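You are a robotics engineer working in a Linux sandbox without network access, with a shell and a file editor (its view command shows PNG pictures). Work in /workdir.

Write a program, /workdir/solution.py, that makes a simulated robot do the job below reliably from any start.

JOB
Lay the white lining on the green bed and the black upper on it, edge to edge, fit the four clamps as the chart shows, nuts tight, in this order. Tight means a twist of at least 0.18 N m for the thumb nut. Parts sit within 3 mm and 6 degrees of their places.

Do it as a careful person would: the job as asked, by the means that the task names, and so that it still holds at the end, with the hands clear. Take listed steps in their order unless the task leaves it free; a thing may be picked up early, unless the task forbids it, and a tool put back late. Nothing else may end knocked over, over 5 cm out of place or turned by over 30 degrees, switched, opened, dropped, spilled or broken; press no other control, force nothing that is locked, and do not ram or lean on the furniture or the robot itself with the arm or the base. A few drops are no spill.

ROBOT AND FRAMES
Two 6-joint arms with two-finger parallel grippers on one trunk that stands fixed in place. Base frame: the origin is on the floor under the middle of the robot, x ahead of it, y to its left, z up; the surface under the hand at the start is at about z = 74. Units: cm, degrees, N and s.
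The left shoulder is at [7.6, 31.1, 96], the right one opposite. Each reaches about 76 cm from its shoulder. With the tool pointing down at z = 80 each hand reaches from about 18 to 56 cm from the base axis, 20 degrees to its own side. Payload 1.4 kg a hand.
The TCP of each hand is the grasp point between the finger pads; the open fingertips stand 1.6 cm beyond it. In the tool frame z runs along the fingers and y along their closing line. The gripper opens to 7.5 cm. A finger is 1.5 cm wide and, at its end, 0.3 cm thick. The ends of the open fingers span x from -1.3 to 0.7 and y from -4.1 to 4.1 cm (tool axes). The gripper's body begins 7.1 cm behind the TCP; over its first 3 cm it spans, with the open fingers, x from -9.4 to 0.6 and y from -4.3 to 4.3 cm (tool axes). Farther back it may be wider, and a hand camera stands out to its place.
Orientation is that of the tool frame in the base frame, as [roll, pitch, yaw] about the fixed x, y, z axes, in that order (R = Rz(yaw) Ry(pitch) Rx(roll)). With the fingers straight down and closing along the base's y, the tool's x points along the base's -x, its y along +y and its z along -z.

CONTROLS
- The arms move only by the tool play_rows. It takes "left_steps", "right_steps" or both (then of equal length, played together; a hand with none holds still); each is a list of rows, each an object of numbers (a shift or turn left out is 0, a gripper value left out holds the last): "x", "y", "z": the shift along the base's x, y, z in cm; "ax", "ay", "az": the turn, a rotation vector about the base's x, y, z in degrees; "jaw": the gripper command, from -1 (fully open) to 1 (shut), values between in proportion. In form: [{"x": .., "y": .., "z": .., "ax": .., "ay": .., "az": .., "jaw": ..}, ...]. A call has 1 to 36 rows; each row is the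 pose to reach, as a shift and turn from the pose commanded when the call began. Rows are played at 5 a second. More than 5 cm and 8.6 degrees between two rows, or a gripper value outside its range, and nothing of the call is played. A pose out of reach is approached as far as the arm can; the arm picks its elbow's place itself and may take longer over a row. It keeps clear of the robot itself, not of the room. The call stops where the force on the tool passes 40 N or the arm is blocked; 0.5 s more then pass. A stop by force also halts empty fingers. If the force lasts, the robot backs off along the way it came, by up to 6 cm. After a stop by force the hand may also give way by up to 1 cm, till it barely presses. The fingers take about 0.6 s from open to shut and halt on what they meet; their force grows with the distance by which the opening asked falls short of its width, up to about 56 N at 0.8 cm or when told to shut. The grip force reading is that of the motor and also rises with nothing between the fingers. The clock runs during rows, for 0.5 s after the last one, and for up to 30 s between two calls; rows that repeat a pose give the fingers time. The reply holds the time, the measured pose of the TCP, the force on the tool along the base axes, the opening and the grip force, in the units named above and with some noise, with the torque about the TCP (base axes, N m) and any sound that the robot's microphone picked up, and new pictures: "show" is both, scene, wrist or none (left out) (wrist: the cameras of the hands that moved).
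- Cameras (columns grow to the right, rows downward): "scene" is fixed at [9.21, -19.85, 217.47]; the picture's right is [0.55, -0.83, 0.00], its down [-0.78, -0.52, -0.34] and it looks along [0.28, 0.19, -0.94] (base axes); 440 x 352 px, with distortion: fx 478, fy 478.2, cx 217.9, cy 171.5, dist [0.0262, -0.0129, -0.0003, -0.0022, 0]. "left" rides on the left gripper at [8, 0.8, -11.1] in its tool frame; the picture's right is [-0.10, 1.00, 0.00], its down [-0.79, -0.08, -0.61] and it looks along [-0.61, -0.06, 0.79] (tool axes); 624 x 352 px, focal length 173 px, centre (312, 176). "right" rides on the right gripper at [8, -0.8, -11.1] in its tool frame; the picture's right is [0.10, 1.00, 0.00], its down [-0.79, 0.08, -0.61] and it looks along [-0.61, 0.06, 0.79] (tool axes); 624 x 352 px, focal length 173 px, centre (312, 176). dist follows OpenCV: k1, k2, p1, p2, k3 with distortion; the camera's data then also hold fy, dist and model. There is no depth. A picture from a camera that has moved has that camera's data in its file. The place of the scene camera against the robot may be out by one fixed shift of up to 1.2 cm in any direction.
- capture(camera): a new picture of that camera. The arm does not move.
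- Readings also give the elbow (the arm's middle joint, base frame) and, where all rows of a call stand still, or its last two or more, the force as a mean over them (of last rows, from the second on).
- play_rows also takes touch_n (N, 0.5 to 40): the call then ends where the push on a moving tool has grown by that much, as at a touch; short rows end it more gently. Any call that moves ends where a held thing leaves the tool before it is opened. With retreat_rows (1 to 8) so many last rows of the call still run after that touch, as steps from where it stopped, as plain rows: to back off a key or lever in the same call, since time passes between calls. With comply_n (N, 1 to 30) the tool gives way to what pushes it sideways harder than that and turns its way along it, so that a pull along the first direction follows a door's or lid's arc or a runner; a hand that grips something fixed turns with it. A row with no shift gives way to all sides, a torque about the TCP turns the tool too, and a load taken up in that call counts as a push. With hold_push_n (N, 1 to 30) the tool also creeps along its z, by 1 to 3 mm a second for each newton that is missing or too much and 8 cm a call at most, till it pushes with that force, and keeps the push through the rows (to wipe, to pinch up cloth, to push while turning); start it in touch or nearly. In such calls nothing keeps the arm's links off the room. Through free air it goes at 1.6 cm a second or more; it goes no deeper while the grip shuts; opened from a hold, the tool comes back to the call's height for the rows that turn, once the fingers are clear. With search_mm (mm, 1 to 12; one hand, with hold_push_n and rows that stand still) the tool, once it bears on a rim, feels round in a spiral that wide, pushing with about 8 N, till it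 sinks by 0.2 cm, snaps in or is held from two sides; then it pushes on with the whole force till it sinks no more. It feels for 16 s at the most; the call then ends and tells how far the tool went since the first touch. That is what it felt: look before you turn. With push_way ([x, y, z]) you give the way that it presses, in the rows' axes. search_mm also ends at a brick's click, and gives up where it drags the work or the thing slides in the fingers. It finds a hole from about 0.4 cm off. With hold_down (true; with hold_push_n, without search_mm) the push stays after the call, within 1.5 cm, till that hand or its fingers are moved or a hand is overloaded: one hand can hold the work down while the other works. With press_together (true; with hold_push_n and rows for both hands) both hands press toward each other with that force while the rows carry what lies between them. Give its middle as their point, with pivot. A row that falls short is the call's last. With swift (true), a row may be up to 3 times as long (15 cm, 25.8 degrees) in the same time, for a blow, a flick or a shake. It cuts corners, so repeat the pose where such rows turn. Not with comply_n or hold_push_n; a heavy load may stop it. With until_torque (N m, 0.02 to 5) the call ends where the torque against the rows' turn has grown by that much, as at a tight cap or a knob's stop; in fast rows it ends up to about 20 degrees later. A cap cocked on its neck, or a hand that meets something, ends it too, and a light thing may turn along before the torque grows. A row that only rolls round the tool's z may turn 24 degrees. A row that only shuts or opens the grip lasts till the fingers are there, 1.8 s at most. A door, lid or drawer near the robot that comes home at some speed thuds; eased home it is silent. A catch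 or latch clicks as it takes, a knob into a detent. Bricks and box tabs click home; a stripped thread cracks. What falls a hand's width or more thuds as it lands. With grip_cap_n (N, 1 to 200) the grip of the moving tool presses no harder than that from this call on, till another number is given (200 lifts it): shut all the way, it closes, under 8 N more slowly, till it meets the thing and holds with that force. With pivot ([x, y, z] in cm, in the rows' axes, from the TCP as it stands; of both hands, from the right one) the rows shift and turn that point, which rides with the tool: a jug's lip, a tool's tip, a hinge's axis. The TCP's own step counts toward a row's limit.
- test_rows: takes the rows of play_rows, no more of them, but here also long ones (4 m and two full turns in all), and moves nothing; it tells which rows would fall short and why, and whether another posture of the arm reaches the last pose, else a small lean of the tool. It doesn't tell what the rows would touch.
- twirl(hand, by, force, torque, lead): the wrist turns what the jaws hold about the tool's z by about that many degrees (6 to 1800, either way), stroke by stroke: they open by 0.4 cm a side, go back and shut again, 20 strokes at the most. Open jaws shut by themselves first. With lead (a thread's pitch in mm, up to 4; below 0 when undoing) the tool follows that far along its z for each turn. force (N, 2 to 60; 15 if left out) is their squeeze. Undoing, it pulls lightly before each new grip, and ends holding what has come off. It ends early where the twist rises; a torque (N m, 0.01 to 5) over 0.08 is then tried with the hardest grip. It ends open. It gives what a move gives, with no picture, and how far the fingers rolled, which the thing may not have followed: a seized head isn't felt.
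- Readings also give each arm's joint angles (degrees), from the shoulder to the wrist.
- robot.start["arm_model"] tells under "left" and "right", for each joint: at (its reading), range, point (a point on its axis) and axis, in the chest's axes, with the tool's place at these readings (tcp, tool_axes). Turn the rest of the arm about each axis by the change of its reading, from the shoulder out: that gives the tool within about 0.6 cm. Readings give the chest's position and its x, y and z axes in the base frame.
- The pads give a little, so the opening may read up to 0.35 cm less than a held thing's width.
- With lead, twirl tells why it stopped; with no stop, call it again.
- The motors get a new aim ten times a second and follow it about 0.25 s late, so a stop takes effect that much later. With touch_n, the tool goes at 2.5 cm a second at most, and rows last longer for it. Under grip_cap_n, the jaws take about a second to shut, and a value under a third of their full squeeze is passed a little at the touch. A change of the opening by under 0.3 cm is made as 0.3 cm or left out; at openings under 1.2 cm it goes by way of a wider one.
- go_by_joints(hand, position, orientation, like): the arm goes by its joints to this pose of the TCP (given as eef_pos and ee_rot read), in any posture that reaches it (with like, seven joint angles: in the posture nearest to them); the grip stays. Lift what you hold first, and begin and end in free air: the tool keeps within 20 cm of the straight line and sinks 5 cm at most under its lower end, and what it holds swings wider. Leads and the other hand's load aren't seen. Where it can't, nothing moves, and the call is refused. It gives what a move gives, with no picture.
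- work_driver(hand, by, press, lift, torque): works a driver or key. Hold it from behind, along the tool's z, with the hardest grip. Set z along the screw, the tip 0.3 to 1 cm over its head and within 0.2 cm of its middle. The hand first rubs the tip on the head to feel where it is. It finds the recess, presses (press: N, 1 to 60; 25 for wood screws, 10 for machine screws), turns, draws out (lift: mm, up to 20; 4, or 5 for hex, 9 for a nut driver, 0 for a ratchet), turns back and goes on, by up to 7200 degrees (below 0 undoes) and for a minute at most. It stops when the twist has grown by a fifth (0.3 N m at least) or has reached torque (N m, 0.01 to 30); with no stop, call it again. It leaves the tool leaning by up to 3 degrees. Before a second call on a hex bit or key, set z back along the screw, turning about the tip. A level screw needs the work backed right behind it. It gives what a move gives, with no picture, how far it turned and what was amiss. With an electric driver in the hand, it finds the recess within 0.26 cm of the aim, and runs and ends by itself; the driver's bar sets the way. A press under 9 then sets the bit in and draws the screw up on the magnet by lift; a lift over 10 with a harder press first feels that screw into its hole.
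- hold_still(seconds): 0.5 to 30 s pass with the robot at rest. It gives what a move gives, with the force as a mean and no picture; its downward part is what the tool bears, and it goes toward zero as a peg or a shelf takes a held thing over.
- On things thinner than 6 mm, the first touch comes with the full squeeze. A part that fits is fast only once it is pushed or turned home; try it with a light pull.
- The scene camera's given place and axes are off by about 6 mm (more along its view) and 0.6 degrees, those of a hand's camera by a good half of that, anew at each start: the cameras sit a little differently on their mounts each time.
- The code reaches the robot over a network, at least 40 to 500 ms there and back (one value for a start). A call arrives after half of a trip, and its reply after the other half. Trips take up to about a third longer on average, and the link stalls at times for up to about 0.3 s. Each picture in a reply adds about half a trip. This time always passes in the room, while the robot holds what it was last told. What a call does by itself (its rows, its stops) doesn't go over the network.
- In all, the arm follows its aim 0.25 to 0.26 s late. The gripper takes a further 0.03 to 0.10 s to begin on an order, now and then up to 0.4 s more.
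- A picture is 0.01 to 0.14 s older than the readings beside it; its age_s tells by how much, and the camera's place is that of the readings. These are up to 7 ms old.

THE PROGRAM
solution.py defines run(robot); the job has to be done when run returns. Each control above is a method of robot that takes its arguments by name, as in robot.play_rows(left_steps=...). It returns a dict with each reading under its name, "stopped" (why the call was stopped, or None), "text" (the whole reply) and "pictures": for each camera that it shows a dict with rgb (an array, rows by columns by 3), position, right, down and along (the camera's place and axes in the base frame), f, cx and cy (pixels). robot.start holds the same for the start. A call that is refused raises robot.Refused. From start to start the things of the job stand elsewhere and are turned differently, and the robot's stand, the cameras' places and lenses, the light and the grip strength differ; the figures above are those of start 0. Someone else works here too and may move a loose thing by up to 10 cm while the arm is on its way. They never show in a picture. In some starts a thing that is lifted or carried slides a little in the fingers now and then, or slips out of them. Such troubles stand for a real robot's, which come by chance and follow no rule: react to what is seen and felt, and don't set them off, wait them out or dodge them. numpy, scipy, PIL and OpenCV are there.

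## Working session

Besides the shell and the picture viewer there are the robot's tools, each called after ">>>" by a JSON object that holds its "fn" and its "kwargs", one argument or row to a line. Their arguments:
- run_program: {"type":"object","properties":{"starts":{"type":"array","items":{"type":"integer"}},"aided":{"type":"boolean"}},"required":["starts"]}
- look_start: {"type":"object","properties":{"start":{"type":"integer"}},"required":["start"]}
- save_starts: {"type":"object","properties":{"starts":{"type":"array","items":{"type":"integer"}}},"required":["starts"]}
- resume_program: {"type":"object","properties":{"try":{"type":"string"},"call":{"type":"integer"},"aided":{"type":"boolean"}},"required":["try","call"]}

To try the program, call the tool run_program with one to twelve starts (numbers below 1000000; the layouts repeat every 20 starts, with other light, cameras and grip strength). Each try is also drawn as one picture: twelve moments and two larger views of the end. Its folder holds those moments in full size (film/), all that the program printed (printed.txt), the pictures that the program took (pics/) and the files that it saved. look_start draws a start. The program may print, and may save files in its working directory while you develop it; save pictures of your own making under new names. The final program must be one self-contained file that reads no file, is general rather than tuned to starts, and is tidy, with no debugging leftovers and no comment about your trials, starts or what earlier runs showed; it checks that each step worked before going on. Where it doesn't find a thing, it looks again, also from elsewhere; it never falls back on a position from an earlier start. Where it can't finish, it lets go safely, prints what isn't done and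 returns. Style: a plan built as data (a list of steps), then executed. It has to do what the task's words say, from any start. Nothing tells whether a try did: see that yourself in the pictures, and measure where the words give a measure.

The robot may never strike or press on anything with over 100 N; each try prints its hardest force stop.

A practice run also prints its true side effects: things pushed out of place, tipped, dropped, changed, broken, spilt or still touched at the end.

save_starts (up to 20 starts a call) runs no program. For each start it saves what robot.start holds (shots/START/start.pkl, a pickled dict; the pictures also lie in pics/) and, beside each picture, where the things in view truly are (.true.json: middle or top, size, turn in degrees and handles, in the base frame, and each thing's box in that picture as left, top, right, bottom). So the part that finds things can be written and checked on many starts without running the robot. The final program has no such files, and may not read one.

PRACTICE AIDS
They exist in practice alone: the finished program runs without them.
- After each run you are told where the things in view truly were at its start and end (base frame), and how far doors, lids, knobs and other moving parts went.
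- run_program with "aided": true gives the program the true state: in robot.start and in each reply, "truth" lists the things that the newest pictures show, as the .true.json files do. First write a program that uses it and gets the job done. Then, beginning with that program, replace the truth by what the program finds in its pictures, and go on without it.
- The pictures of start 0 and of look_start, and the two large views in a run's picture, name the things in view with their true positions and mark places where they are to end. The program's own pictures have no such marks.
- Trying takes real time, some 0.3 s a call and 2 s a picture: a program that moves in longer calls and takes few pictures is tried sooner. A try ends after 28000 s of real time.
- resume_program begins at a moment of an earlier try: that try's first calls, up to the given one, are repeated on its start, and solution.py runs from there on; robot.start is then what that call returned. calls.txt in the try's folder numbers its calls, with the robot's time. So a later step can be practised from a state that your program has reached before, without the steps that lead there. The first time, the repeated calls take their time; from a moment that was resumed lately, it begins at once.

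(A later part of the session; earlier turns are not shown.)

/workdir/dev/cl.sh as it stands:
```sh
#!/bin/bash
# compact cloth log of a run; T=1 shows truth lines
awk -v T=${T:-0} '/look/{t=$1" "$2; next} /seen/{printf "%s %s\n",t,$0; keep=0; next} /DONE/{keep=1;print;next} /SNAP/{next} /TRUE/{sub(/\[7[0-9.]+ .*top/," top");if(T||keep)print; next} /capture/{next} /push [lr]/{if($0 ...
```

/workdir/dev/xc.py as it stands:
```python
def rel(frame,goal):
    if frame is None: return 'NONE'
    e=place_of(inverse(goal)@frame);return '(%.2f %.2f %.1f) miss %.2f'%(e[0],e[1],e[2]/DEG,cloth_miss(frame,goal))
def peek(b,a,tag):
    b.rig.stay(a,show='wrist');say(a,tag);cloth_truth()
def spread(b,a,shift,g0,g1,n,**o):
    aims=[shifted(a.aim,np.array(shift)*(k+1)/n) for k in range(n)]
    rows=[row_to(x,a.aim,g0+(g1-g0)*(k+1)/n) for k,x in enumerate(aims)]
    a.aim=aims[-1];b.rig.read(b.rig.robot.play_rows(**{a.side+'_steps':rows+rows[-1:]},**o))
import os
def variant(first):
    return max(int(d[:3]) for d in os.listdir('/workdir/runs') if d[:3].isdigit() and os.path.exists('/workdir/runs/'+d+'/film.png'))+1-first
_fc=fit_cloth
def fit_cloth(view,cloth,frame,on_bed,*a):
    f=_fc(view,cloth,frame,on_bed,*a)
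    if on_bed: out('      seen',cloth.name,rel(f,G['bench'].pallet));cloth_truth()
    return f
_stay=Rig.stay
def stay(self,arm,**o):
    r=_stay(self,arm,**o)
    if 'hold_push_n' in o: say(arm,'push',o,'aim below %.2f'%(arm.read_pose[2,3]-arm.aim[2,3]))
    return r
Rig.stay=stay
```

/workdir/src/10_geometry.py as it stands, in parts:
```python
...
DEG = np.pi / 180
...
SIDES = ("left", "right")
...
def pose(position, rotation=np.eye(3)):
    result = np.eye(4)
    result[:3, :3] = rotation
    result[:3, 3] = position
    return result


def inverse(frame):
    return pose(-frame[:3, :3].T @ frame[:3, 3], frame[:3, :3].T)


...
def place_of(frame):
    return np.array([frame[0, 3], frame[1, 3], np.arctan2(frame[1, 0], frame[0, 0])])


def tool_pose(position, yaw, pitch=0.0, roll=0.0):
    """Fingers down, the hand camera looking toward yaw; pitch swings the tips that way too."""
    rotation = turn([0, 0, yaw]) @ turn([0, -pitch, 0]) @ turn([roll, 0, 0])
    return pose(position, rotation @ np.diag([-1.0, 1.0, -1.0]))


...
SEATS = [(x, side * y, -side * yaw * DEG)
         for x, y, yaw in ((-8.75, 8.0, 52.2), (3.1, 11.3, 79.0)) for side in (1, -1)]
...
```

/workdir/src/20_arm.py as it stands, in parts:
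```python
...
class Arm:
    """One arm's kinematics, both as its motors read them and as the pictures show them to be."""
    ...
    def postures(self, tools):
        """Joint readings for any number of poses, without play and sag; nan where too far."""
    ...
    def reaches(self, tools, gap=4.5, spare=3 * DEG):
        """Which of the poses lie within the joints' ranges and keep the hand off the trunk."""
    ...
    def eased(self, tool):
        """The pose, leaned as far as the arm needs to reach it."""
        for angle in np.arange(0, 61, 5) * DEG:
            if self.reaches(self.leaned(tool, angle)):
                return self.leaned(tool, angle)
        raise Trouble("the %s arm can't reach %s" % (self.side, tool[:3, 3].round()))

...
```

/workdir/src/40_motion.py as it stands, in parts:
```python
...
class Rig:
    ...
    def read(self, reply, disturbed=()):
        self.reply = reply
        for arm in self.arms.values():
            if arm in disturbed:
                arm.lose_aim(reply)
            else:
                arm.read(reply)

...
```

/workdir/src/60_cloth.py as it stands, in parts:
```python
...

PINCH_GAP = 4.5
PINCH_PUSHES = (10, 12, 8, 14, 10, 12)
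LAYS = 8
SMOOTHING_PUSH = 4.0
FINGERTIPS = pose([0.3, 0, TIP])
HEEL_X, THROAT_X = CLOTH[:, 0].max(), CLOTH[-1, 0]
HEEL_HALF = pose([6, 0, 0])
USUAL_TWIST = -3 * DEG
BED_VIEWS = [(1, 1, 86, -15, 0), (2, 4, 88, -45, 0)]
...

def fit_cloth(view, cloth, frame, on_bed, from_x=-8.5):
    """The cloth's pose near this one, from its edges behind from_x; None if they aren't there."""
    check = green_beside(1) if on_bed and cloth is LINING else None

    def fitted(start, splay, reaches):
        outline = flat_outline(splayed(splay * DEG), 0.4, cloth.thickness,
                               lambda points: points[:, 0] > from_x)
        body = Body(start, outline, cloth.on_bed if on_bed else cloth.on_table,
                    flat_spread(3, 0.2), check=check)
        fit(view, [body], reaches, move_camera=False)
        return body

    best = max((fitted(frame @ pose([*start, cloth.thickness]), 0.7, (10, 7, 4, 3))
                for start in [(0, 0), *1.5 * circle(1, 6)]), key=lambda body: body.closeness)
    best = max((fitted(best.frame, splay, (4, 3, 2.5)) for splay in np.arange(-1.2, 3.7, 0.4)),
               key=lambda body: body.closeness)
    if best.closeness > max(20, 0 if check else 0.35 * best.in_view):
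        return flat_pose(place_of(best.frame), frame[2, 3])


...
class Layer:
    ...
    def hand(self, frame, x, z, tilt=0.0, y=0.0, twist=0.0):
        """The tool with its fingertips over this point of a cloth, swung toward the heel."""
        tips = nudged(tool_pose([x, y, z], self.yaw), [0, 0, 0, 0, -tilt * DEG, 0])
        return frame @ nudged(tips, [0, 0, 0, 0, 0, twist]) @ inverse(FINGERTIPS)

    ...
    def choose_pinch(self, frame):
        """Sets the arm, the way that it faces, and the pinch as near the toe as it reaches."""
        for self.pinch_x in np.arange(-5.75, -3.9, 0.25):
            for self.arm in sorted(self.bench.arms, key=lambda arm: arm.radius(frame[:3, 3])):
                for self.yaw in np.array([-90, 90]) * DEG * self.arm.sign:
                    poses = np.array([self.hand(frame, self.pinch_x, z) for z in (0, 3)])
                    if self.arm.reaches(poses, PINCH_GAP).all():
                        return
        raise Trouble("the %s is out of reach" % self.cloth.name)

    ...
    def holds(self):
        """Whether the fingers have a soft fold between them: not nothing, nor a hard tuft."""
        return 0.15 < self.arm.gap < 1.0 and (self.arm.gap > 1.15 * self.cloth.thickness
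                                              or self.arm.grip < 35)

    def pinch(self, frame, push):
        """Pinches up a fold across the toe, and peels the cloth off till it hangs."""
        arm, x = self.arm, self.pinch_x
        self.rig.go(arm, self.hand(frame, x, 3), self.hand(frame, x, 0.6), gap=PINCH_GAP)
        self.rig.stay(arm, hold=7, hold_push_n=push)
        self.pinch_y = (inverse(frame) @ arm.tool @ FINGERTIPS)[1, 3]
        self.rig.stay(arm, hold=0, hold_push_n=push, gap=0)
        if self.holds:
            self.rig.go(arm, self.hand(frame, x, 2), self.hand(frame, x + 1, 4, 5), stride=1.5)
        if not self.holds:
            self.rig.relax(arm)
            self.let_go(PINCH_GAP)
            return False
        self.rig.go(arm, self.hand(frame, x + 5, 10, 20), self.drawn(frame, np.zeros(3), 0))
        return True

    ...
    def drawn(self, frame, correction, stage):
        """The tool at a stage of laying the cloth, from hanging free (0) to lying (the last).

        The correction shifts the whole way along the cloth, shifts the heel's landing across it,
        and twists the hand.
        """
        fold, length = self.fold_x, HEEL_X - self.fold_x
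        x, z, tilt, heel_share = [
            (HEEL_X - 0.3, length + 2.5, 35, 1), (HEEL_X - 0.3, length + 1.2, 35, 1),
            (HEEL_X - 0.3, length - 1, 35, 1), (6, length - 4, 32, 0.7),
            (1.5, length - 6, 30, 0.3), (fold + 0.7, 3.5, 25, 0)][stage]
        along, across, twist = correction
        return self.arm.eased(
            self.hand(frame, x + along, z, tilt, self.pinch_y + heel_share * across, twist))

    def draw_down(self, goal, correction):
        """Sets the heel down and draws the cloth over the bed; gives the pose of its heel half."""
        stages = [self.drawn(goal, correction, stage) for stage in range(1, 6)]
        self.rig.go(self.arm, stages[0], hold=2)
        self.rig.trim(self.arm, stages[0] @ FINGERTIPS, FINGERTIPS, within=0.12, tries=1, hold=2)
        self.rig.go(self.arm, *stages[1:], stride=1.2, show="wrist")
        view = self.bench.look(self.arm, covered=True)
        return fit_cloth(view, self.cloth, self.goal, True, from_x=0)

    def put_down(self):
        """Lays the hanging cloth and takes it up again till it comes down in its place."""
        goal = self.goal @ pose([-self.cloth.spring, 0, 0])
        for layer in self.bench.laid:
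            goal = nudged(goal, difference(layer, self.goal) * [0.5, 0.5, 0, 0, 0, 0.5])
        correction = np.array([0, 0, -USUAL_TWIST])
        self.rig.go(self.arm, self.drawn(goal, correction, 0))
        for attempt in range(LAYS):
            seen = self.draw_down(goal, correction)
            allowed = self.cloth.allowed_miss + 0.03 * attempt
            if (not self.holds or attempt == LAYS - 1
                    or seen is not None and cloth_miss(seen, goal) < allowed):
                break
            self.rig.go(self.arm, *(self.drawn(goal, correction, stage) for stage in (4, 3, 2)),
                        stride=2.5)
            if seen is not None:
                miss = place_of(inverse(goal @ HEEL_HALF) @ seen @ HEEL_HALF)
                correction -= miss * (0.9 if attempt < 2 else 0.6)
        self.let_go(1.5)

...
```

View /workdir/v/scenes_a.png

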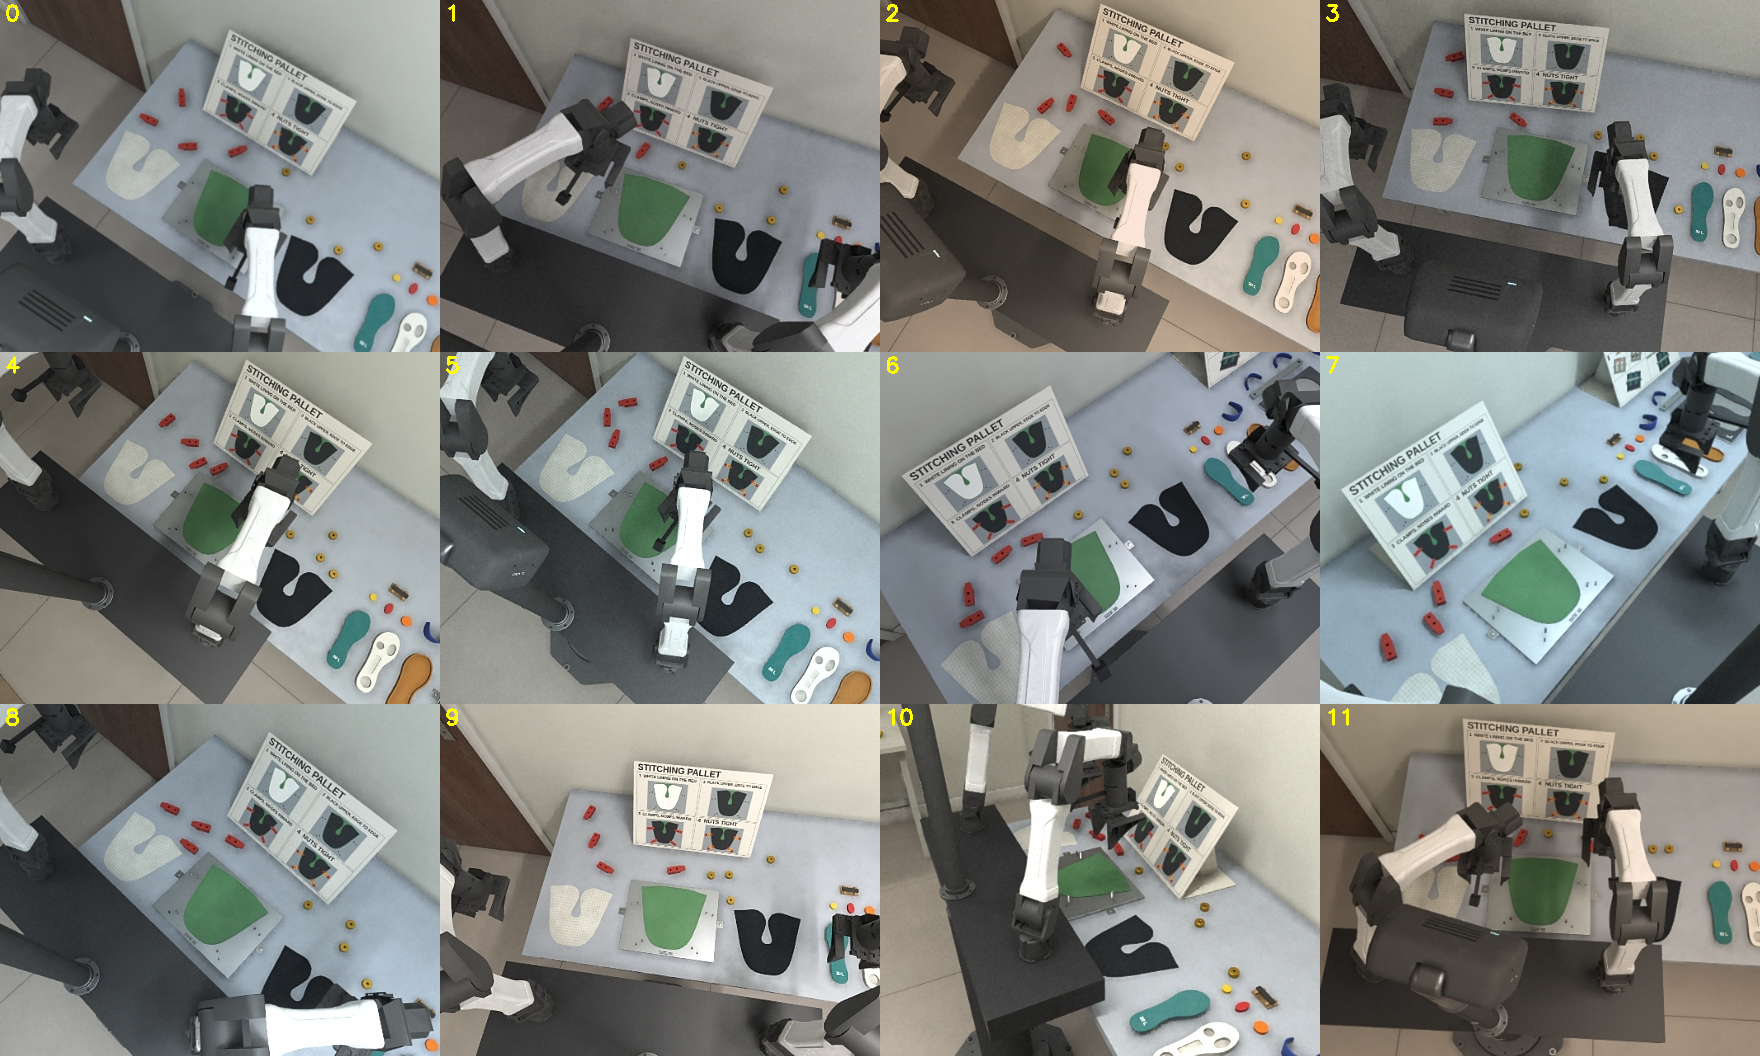

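```bash
cd /workdir; cp -r src src_ctx5; python3 - <<'E'
import re
def sub(path,old,new,count=1):
    s=open(path).read(); assert old in s,(path,old); open(path,'w').write(s.replace(old,new,count))
c='src/60_cloth.py'
sub(c,"PINCH_GAP = 4.5\nPINCH_PUSHES = (10, 12, 8, 14, 10, 12)\n","PINCH_GAP = 4.0\nPINCH_GRIP = 20\nPINCH_PUSHES = (6, 7, 8, 6, 9, 5, 10)\n")
sub(c,"SMOOTHING_PUSH = 4.0\n","SMOOTHING_PUSH, SLIDING_PUSH = 4.0, 2.0\n")
sub(c,"from_x=-8.5):","from_x=-6):")
sub(c,"np.arange(-5.75, -3.9, 0.25)","np.arange(-6, -3.9, 0.25)")
sub(c,'''        """Whether the fingers have a soft fold between them: not nothing, nor a hard tuft."""
        return 0.15 < self.arm.gap < 1.0 and (self.arm.gap > 1.15 * self.cloth.thickness
                                              or self.arm.grip < 35)
''','''        return 0.15 < self.arm.gap < 1.0
''')
sub(c,"self.rig.stay(arm, hold=0, hold_push_n=push, gap=0)","self.rig.stay(arm, hold=1, hold_push_n=push, gap=0, grip_cap_n=PINCH_GRIP)")
sub(c,'''        """The tool at a stage of laying the cloth, from hanging free (0) to lying (the last).

        The correction shifts the whole way along the cloth, shifts the heel's landing across it,
        and twists the hand.
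        """
        fold, length = self.fold_x, HEEL_X - self.fold_x
        x, z, tilt, heel_share = [
            (HEEL_X - 0.3, length + 2.5, 35, 1), (HEEL_X - 0.3, length + 1.2, 35, 1),
            (HEEL_X - 0.3, length - 1, 35, 1), (6, length - 4, 32, 0.7),
            (1.5, length - 6, 30, 0.3), (fold + 0.7, 3.5, 25, 0)][stage]
        along, across, twist = correction
        return self.arm.eased(
            self.hand(frame, x + along, z, tilt, self.pinch_y + heel_share * across, twist))
''','''        """The tool at a stage of laying the cloth, from hanging free (0) to lying (the last).

        The correction shifts the whole way along the cloth and across it, and twists the hand.
        """
        fold, length = self.fold_x, HEEL_X - self.fold_x
        x, z, tilt = [(HEEL_X - 0.3, length + 2.5, 35), (HEEL_X - 0.3, length + 1.2, 35),
                      (HEEL_X - 0.3, length - 1, 35), (6, length - 4, 32), (1.5, length - 6, 30),
                      (fold + 0.7, 3.5, 25)][stage]
        along, across, twist = correction
        return self.arm.eased(self.hand(frame, x + along, z, tilt, self.pinch_y + across, twist))
''')
sub(c,"self.goal, True, from_x=0)","self.goal, True, from_x=-2)")
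sub(c,"miss = place_of(inverse(goal @ HEEL_HALF) @ seen @ HEEL_HALF)","miss = place_of(inverse(goal) @ seen)")
sub(c,"HEEL_HALF = pose([6, 0, 0])\n","")
sub('dev/xc.py',"def fit_cloth(view,cloth,frame,on_bed,*a):\n    f=_fc(view,cloth,frame,on_bed,*a)","def fit_cloth(view,cloth,frame,on_bed,*a,**kw):\n    f=_fc(view,cloth,frame,on_bed,*a,**kw)")
E
cat dev/t_where.py; cat dev/cl.sh >/dev/null; T=1 dev/cl.sh runs/046_start3 | head -80
```

```text
exec(open('/workdir/dev/lib.py').read())
OWN=np.array([(9.3,-10.9),(9.3,10.9),(-8.8,4.8),(-8.8,-4.8)])
W={'-12':-12,'-8.5':-8.5,'-6':-6}
R={}
for f in sorted(glob.glob('/workdir/runs/04[0156]_*/views.pkl')):
    for e in pickle.load(open(f,'rb')):
        v=view_of(e);P=e['pallet'];Q=inverse(P)@v.tool
        pin=e['gap']<1
        if not(pin or abs(Q[0,3]-1.5)<2.5) or abs(Q[1,3])>3 or e['n']<20: continue
        ts=[t for t in e['truth'] if 'junior' in t['name'] and abs(t['centre'][1]-e['P'][1])<15]
        if not ts: continue
        t=ts[-1];cl=UPPER if 'upper' in t['name'] else LINING
        if t['top_z']>76.6 and not pin or t['lies_open']<0.97: continue
        c=np.array(t['own_corners'])[:,:2]-e['P'][:2];m=OWN.mean(0);s=(OWN-m).T@(c-c.mean(0))
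        yaw=np.arctan2(s[0,1]-s[1,0],s[0,0]+s[1,1]);tr=np.r_[c.mean(0)-turn([0,0,yaw])[:2,:2]@m,yaw]
        if pin: d=c[1]-c[0];yaw=np.arctan2(-d[0],d[1]);tr=np.r_[c[:2].mean(0)-turn([0,0,yaw])[:2,:2]@[9.3,0],yaw]
        if abs(tr[2])>0.3: continue
        g=P@flat_pose(tr+[0.2,0.2,0],BED_Z+0.2*(cl is UPPER))
        for k,w in ({'0':0,'2':2,'-2':-2} if pin else W).items():
            F=fit_cloth(v,cl,g,True,w)
            R.setdefault((cl.name,'pinched' if pin else 'above' if Q[2,3]>84 else 'press',k),[]).append(np.full(3,np.nan) if F is None else (place_of(inverse(P)@F)-tr)/[1,1,DEG])
for k,x in sorted(R.items()):
    x=np.array(x);print(k,len(x),'none',np.isnan(x[:,0]).sum(),'mean',np.nanmean(x,0),'sd',np.nanstd(x,0),'max',np.nanmax(abs(x),0))
22 PINCH l gap 0.26 43.5 10
28 t91 seen lining (1.37 0.48 8.5) miss 3.48
 TRUE lining [[2.1, 1.8], [-1.1, 2.7], [3.3, -1.0], [3.4, 2.0]] top 80.7 open 1.0 c [1.6 1.1]
31 t100 seen lining (-0.16 -0.40 3.8) miss 1.11
 TRUE lining [[-0.3, 0.1], [-2.0, 1.9], [2.4, -1.0], [1.7, 2.1]] top 80.6 open 0.98 c [0.2 0.5]
34 t109 seen lining (-0.31 -0.50 0.9) miss 0.74
 TRUE lining [[-0.8, -0.5], [-1.4, 1.3], [2.5, -0.9], [1.5, 2.2]] top 80.4 open 0.98 c [0.1 0.2]
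38 t120 seen lining (-0.26 -0.32 2.8) miss 0.90
 TRUE lining [[-0.4, 0.1], [-1.6, 1.4], [2.5, -1.1], [1.7, 2.1]] top 80.5 open 0.97 c [0.2 0.3]
42 t130 seen lining (-0.35 -0.54 0.6) miss 0.74
 TRUE lining [[-0.9, -0.4], [-1.2, 0.9], [2.6, -1.0], [1.6, 2.1]] top 80.5 open 0.97 c [0.1 0.1]
45 t139 seen lining (-0.20 -0.07 4.0) miss 1.14
 TRUE lining [[-0.5, -0.0], [-0.9, 0.6], [-0.2, -0.8], [-0.0, 0.6]] top 76.3 open 1.0 c [-0.3 -0. ]
60 t162 seen lining (-0.34 0.16 0.1) miss 0.41
 TRUE lining [[-0.4, 0.3], [-0.4, 0.2], [-0.3, -0.0], [-0.2, 0.4]] top 75.6 open 1.0 c [-0.3 0.2]
63 t167 seen lining (-0.30 0.29 -0.7) miss 0.54
 TRUE lining [[-0.4, 0.3], [-0.4, 0.2], [-0.3, -0.0], [-0.2, 0.4]] top 75.6 open 1.0 c [-0.3 0.2]
71 t175 seen lining (-0.23 0.08 -0.5) miss 0.32
 TRUE lining [[-0.4, 0.1], [-0.2, 0.1], [-0.2, -0.1], [-0.2, 0.3]] top 75.6 open 1.0 c [-0.2 -0. ]
79 t182 seen lining (-0.19 0.04 -0.4) miss 0.26
 TRUE lining [[-0.4, 0.1], [-0.2, -0.0], [-0.1, -0.1], [-0.1, 0.3]] top 75.6 open 1.0 c [-0.2 -0. ]
87 t192 seen lining (0.02 -0.16 0.2) miss 0.20
 TRUE lining [[-0.3, -0.0], [-0.0, -0.1], [-0.0, -0.2], [-0.0, 0.2]] top 75.6 open 1.0 c [ 0. -0.1]
95 t200 seen lining (0.28 0.15 -0.1) miss 0.34
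 TRUE lining [[-0.3, 0.2], [-0.2, 0.2], [-0.0, -0.0], [-0.0, 0.4]] top 75.6 open 1.0 c [-0.1 0.2]
103 t211 seen lining (-0.11 0.21 -0.2) miss 0.28
 TRUE lining [[-0.2, 0.3], [-0.2, 0.3], [-0.1, -0.0], [-0.0, 0.4]] top 75.6 open 1.0 c [-0.1 0.2]
108 t218 seen lining (-0.06 0.29 -0.9) miss 0.44
 TRUE lining [[-0.2, 0.3], [-0.2, 0.3], [-0.1, -0.0], [-0.0, 0.4]] top 75.6 open 1.0 c [-0.1 0.2]
116 t226 seen lining (-0.11 0.22 -0.8) miss 0.40
 TRUE lining [[-0.3, 0.1], [-0.2, 0.2], [-0.1, -0.1], [-0.0, 0.3]] top 75.6 open 1.0 c [-0.1 0.1]
122 t232 seen lining (-0.05 0.11 -1.1) miss 0.31
 TRUE lining [[-0.3, -0.0], [-0.2, 0.1], [-0.1, -0.1], [-0.0, 0.3]] top 75.6 open 1.0 c [-0.1 -0. ]
125 t234 seen lining (-0.04 -0.17 0.8) miss 0.31
 TRUE lining [[-0.2, -0.0], [-0.2, 0.1], [-0.1, -0.3], [-0.0, 0.1]] top 75.6 open 1.0 c [-0.1 -0.1]
133 t243 seen lining (-0.13 -0.19 1.1) miss 0.43
 TRUE lining [[-0.2, -0.0], [-0.3, 0.1], [-0.2, -0.4], [-0.0, -0.0]] top 75.6 open 1.0 c [-0.2 -0.1]
143 t256 seen lining (-0.16 -0.17 0.9) miss 0.39
 TRUE lining [[-0.3, -0.0], [-0.3, 0.1], [-0.2, -0.3], [-0.0, 0.1]] top 75.6 open 1.0 c [-0.2 -0.1]
148 t263 seen lining (-0.13 -0.17 0.8) miss 0.36
 TRUE lining [[-0.3, -0.0], [-0.3, 0.1], [-0.2, -0.3], [-0.0, 0.1]] top 75.6 open 1.0 c [-0.2 -0.1]
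156 t270 seen lining (-0.13 -0.17 0.8) miss 0.36
 TRUE lining [[-0.3, -0.0], [-0.3, 0.1], [-0.2, -0.3], [-0.0, 0.1]] top 75.6 open 1.0 c [-0.2 -0.1]
164 t278 seen lining (-0.12 -0.16 1.0) miss 0.38
 TRUE lining [[-0.2, 0.1], [-0.3, 0.1], [-0.2, -0.3], [-0.0, 0.1]] top 75.6 open 1.0 c [-0.2 -0.1]
168 t281 seen lining (-0.06 -0.08 0.5) miss 0.18
 TRUE lining [[-0.2, 0.1], [-0.2, 0.1], [-0.1, -0.2], [-0.0, 0.2]] top 75.6 open 1.0 c [-0.1 -0. ]
171 t288 seen lining (-0.09 -0.10 0.8) miss 0.27
 TRUE lining [[-0.2, 0.1], [-0.2, 0.1], [-0.1, -0.2], [-0.0, 0.2]] top 75.6 open 1.0 c [-0.1 -0. ]
DONE lining
 TRUE lining [[-0.2, 0.1], [-0.2, 0.1], [-0.1, -0.2], [-0.0, 0.2]] top 75.6 open 1.0 c [-0.1 -0. ]
177 PINCH r gap 0.34 47.3 10
193 PINCH r gap 0.73 6.7 12
206 PINCH r gap 0.42 13.0 8
212 t414 seen upper (1.25 -0.13 1.5) miss 1.54
 TRUE lining [[-0.2, 0.1], [-0.2, 0.1], [-0.1, -0.2], [-0.0, 0.2]] top 75.6 open 1.0 c [-0.1 -0. ]
 TRUE upper [[1.7, -0.1], [0.9, 0.1], [4.4, -1.3], [3.5, 0.9]] top 80.2 open 0.97 c [ 1.9 -0.2]
216 t424 seen upper (0.05 -0.36 1.5) miss 0.62
 TRUE lining [[-0.2, 0.1], [-0.2, 0.1], [-0.1, -0.2], [-0.0, 0.2]] top 75.6 open 1.0 c [-0.1 -0. ]
 TRUE upper [[0.2, -0.2], [-0.3, 0.2], [3.2, -1.1], [2.1, 1.1]] top 80.2 open 0.96 c [ 0.6 -0.2]
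220 t435 seen upper (-0.25 -0.18 0.0) miss 0.30
 TRUE lining [[-0.2, 0.1], [-0.2, 0.1], [-0.1, -0.2], [-0.0, 0.2]] top 75.6 open 1.0 c [-0.1 -0. ]
 TRUE upper [[-0.3, -0.5], [-0.3, -0.1], [3.0, -1.0], [1.8, 1.2]] top 80.3 open 0.99 c [ 0.3 -0.3]
223 t443 seen upper (0.23 -0.37 -0.6) miss 0.58
 TRUE lining [[-0.2, 0.1], [-0.2, 0.1], [-0.1, -0.2], [-0.0, 0.2]] top 75.6 open 1.0 c [-0.1 -0. ]
 TRUE upper [[-0.1, -0.5], [-0.3, -0.1], [-0.1, -0.7], [-0.0, -0.2]] top 76.3 open 1.0 c [-0.1 -0.4]
226 t449 seen upper (0.30 -0.41 -0.8) miss 0.70
 TRUE lining [[-0.2, 0.1], [-0.2, 0.1], [-0.1, -0.2], [-0.0, 0.2]] top 75.6 open 1.0 c [-0.1 -0. ]
 TRUE upper [[-0.1, -0.5], [-0.3, -0.1], [-0.1, -0.7], [-0.0, -0.2]] top 76.3 open 1.0 c [-0.1 -0.4]
234 t456 seen upper (0.28 -0.41 -0.7) miss 0.67
 TRUE lining [[-0.2, 0.1], [-0.2, 0.1], [-0.1, -0.2], [-0.0, 0.2]] top 75.6 open 1.0 c [-0.1 -0. ]
 TRUE upper [[-0.1, -0.5], [-0.3, -0.1], [-0.1, -0.7], [-0.0, -0.2]] top 76.3 open 1.0 c [-0.1 -0.4]
242 t464 seen upper (0.24 -0.31 -0.5) miss 0.51
 TRUE lining [[-0.2, 0.2], [-0.2, 0.2], [-0.1, -0.1], [-0.0, 0.2]] top 75.6 open 1.0 c [-0.1 0.1]
 TRUE upper [[-0.1, -0.4], [-0.4, -0.1], [-0.1, -0.6], [-0.0, -0.1]] top 76.3 open 1.0 c [-0.1 -0.3]
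250 t472 seen upper (-0.25 0.14 0.2) miss 0.34
 TRUE lining [[-0.4, 0.7], [-0.6, 0.7], [-0.4, 0.3], [-0.3, 0.7]] top 75.6 open 1.0 c [-0.4 0.6]
 TRUE upper [[-0.3, 0.2], [-0.7, 0.5], [-0.4, -0.1], [-0.2, 0.4]] top 76.3 open 1.0 c [-0.4 0.2]
258 t480 seen upper (-0.03 0.04 0.0) miss 0.06
 TRUE lining [[-0.4, 0.6], [-0.5, 0.6], [-0.3, 0.2], [-0.2, 0.6]] top 75.6 open 1.0 c [-0.3 0.4]
```

```bash
cd /workdir; cat > dev/t_reach.py <<'E'
exec(open('/workdir/dev/lib.py').read())
st=pickle.load(open('/workdir/shots/0/start.pkl','rb'))
A={s:Arm(st,s) for s in SIDES}
a=A['left'];print(a.points[0],a.limits/DEG,a.wrist_to_tcp,a.links)
for z in (75.6,76.5,78.7,80,82):
    row=[]
    for pitch in (0,5,10,20,30,40,50):
        rs=np.arange(20,80,0.25)
        T=np.array([tool_pose([a.points[0,0]+r,a.points[0,1],z],0,pitch*DEG) for r in rs])
        ok=a.reaches(T);row.append('%d:%.1f-%.1f'%(pitch,rs[ok].min(),rs[ok].max()))
    print(z,row)
for r in (44,46,48,49,50):
    print(r,a.postures(tool_pose([a.points[0,0]+r,a.points[0,1],78.7],0))/DEG)
for S in range(20):
    s=pickle.load(open(f'/workdir/shots/{S}/start.pkl','rb'))
    d={}
    for f in glob.glob(f'/workdir/shots/{S}/pics/*.true.json'):
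        j=json.load(open(f)); j=j if isinstance(j,list) else j.get('things',j)
        for t in j: d[t['name']]=t
    c=[t for t in d.values() if 'lining' in t['name']][0]['centre'];P=np.array((c[0]+2.5,c[1]-31.48))
    print(S,P,[round(min(np.hypot(*(P+q[:2]-np.array(s['arm_model'][k]['point'][0][:2]))) for k in SIDES),1) for q in SEATS])
E
python3 dev/t_reach.py
```

```text
[ 6.   30.   91.92] [[-148.  173.]
 [ -88.  118.]
 [   2.  175.]
 [ -88.   88.]
 [   2.  178.]
 [-118.  118.]] [ 4.4  -0.   16.62] [ 4.09+2.j 26.4 +0.j 24.5 -6.j  7.4 -0.j]
75.6 ['0:20.0-48.5', '5:21.0-50.8', '10:23.5-52.8', '20:25.0-57.0', '30:26.2-61.2', '40:27.0-65.2', '50:27.5-68.8']
76.5 ['0:20.0-48.5', '5:20.0-50.5', '10:21.8-52.8', '20:25.0-57.0', '30:26.2-61.2', '40:27.0-65.2', '50:27.5-68.8']
78.7 ['0:20.0-48.2', '5:20.0-50.2', '10:20.0-52.5', '20:23.2-56.8', '30:26.2-61.0', '40:27.0-65.0', '50:27.5-68.8']
80 ['0:20.0-48.0', '5:20.0-50.2', '10:20.0-52.2', '20:20.0-56.5', '30:26.2-60.8', '40:27.0-65.0', '50:27.2-68.5']
82 ['0:20.0-47.8', '5:20.0-49.8', '10:20.0-52.0', '20:20.0-56.2', '30:20.0-60.5', '40:27.0-64.8', '50:27.2-68.5']
44 [-0.   57.6  63.27 59.12 90.   -0.  ]
46 [-0.   63.71 51.42 64.87 90.   -0.  ]
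48 [-0.   72.65 33.72 73.63 90.   -0.  ]
49 [nan nan nan nan nan nan]
50 [nan nan nan nan nan nan]
0 [42.7  -0.48] [np.float64(35.9), np.float64(35.3), np.float64(44.2), np.float64(43.8)]
1 [32.7  -0.48] [np.float64(28.8), np.float64(28.0), np.float64(35.4), np.float64(34.9)]
2 [ 42.7  -10.48] [np.float64(39.2), np.float64(30.2), np.float64(49.4), np.float64(40.6)]
3 [42.7  -0.48] [np.float64(35.9), np.float64(35.3), np.float64(44.2), np.float64(43.8)]
4 [ 32.7  -10.48] [np.float64(32.9), np.float64(21.3), np.float64(41.7), np.float64(30.9)]
5 [32.7  -0.48] [np.float64(28.8), np.float64(28.0), np.float64(35.4), np.float64(34.9)]
6 [37.7  -0.48] [np.float64(32.1), np.float64(31.5), np.float64(39.7), np.float64(39.3)]
7 [37.7  -5.48] [np.float64(35.8), np.float64(28.3), np.float64(42.4), np.float64(37.2)]
8 [ 32.7  -10.48] [np.float64(32.9), np.float64(21.3), np.float64(41.7), np.float64(30.9)]
9 [37.7  -0.48] [np.float64(32.1), np.float64(31.5), np.float64(39.7), np.float64(39.3)]
10 [32.7   4.52] [np.float64(25.1), np.float64(32.0), np.float64(33.0), np.float64(37.8)]
11 [ 32.7  -10.48] [np.float64(32.9), np.float64(21.3), np.float64(41.7), np.float64(30.9)]
12 [32.7  -5.48] [np.float64(32.8), np.float64(24.4), np.float64(38.4), np.float64(32.6)]
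13 [37.7  -0.48] [np.float64(32.1), np.float64(31.5), np.float64(39.7), np.float64(39.3)]
14 [32.7  -0.48] [np.float64(28.8), np.float64(28.0), np.float64(35.4), np.float64(34.9)]
15 [37.7  -0.48] [np.float64(32.1), np.float64(31.5), np.float64(39.7), np.float64(39.3)]
16 [32.7  -0.48] [np.float64(28.8), np.float64(28.0), np.float64(35.4), np.float64(34.9)]
17 [37.7  -0.48] [np.float64(32.1), np.float64(31.5), np.float64(39.7), np.float64(39.3)]
18 [32.7  -0.48] [np.float64(28.8), np.float64(28.0), np.float64(35.4), np.float64(34.9)]
19 [32.7   4.52] [np.float64(25.1), np.float64(32.0), np.float64(33.0), np.float64(37.8)]
```

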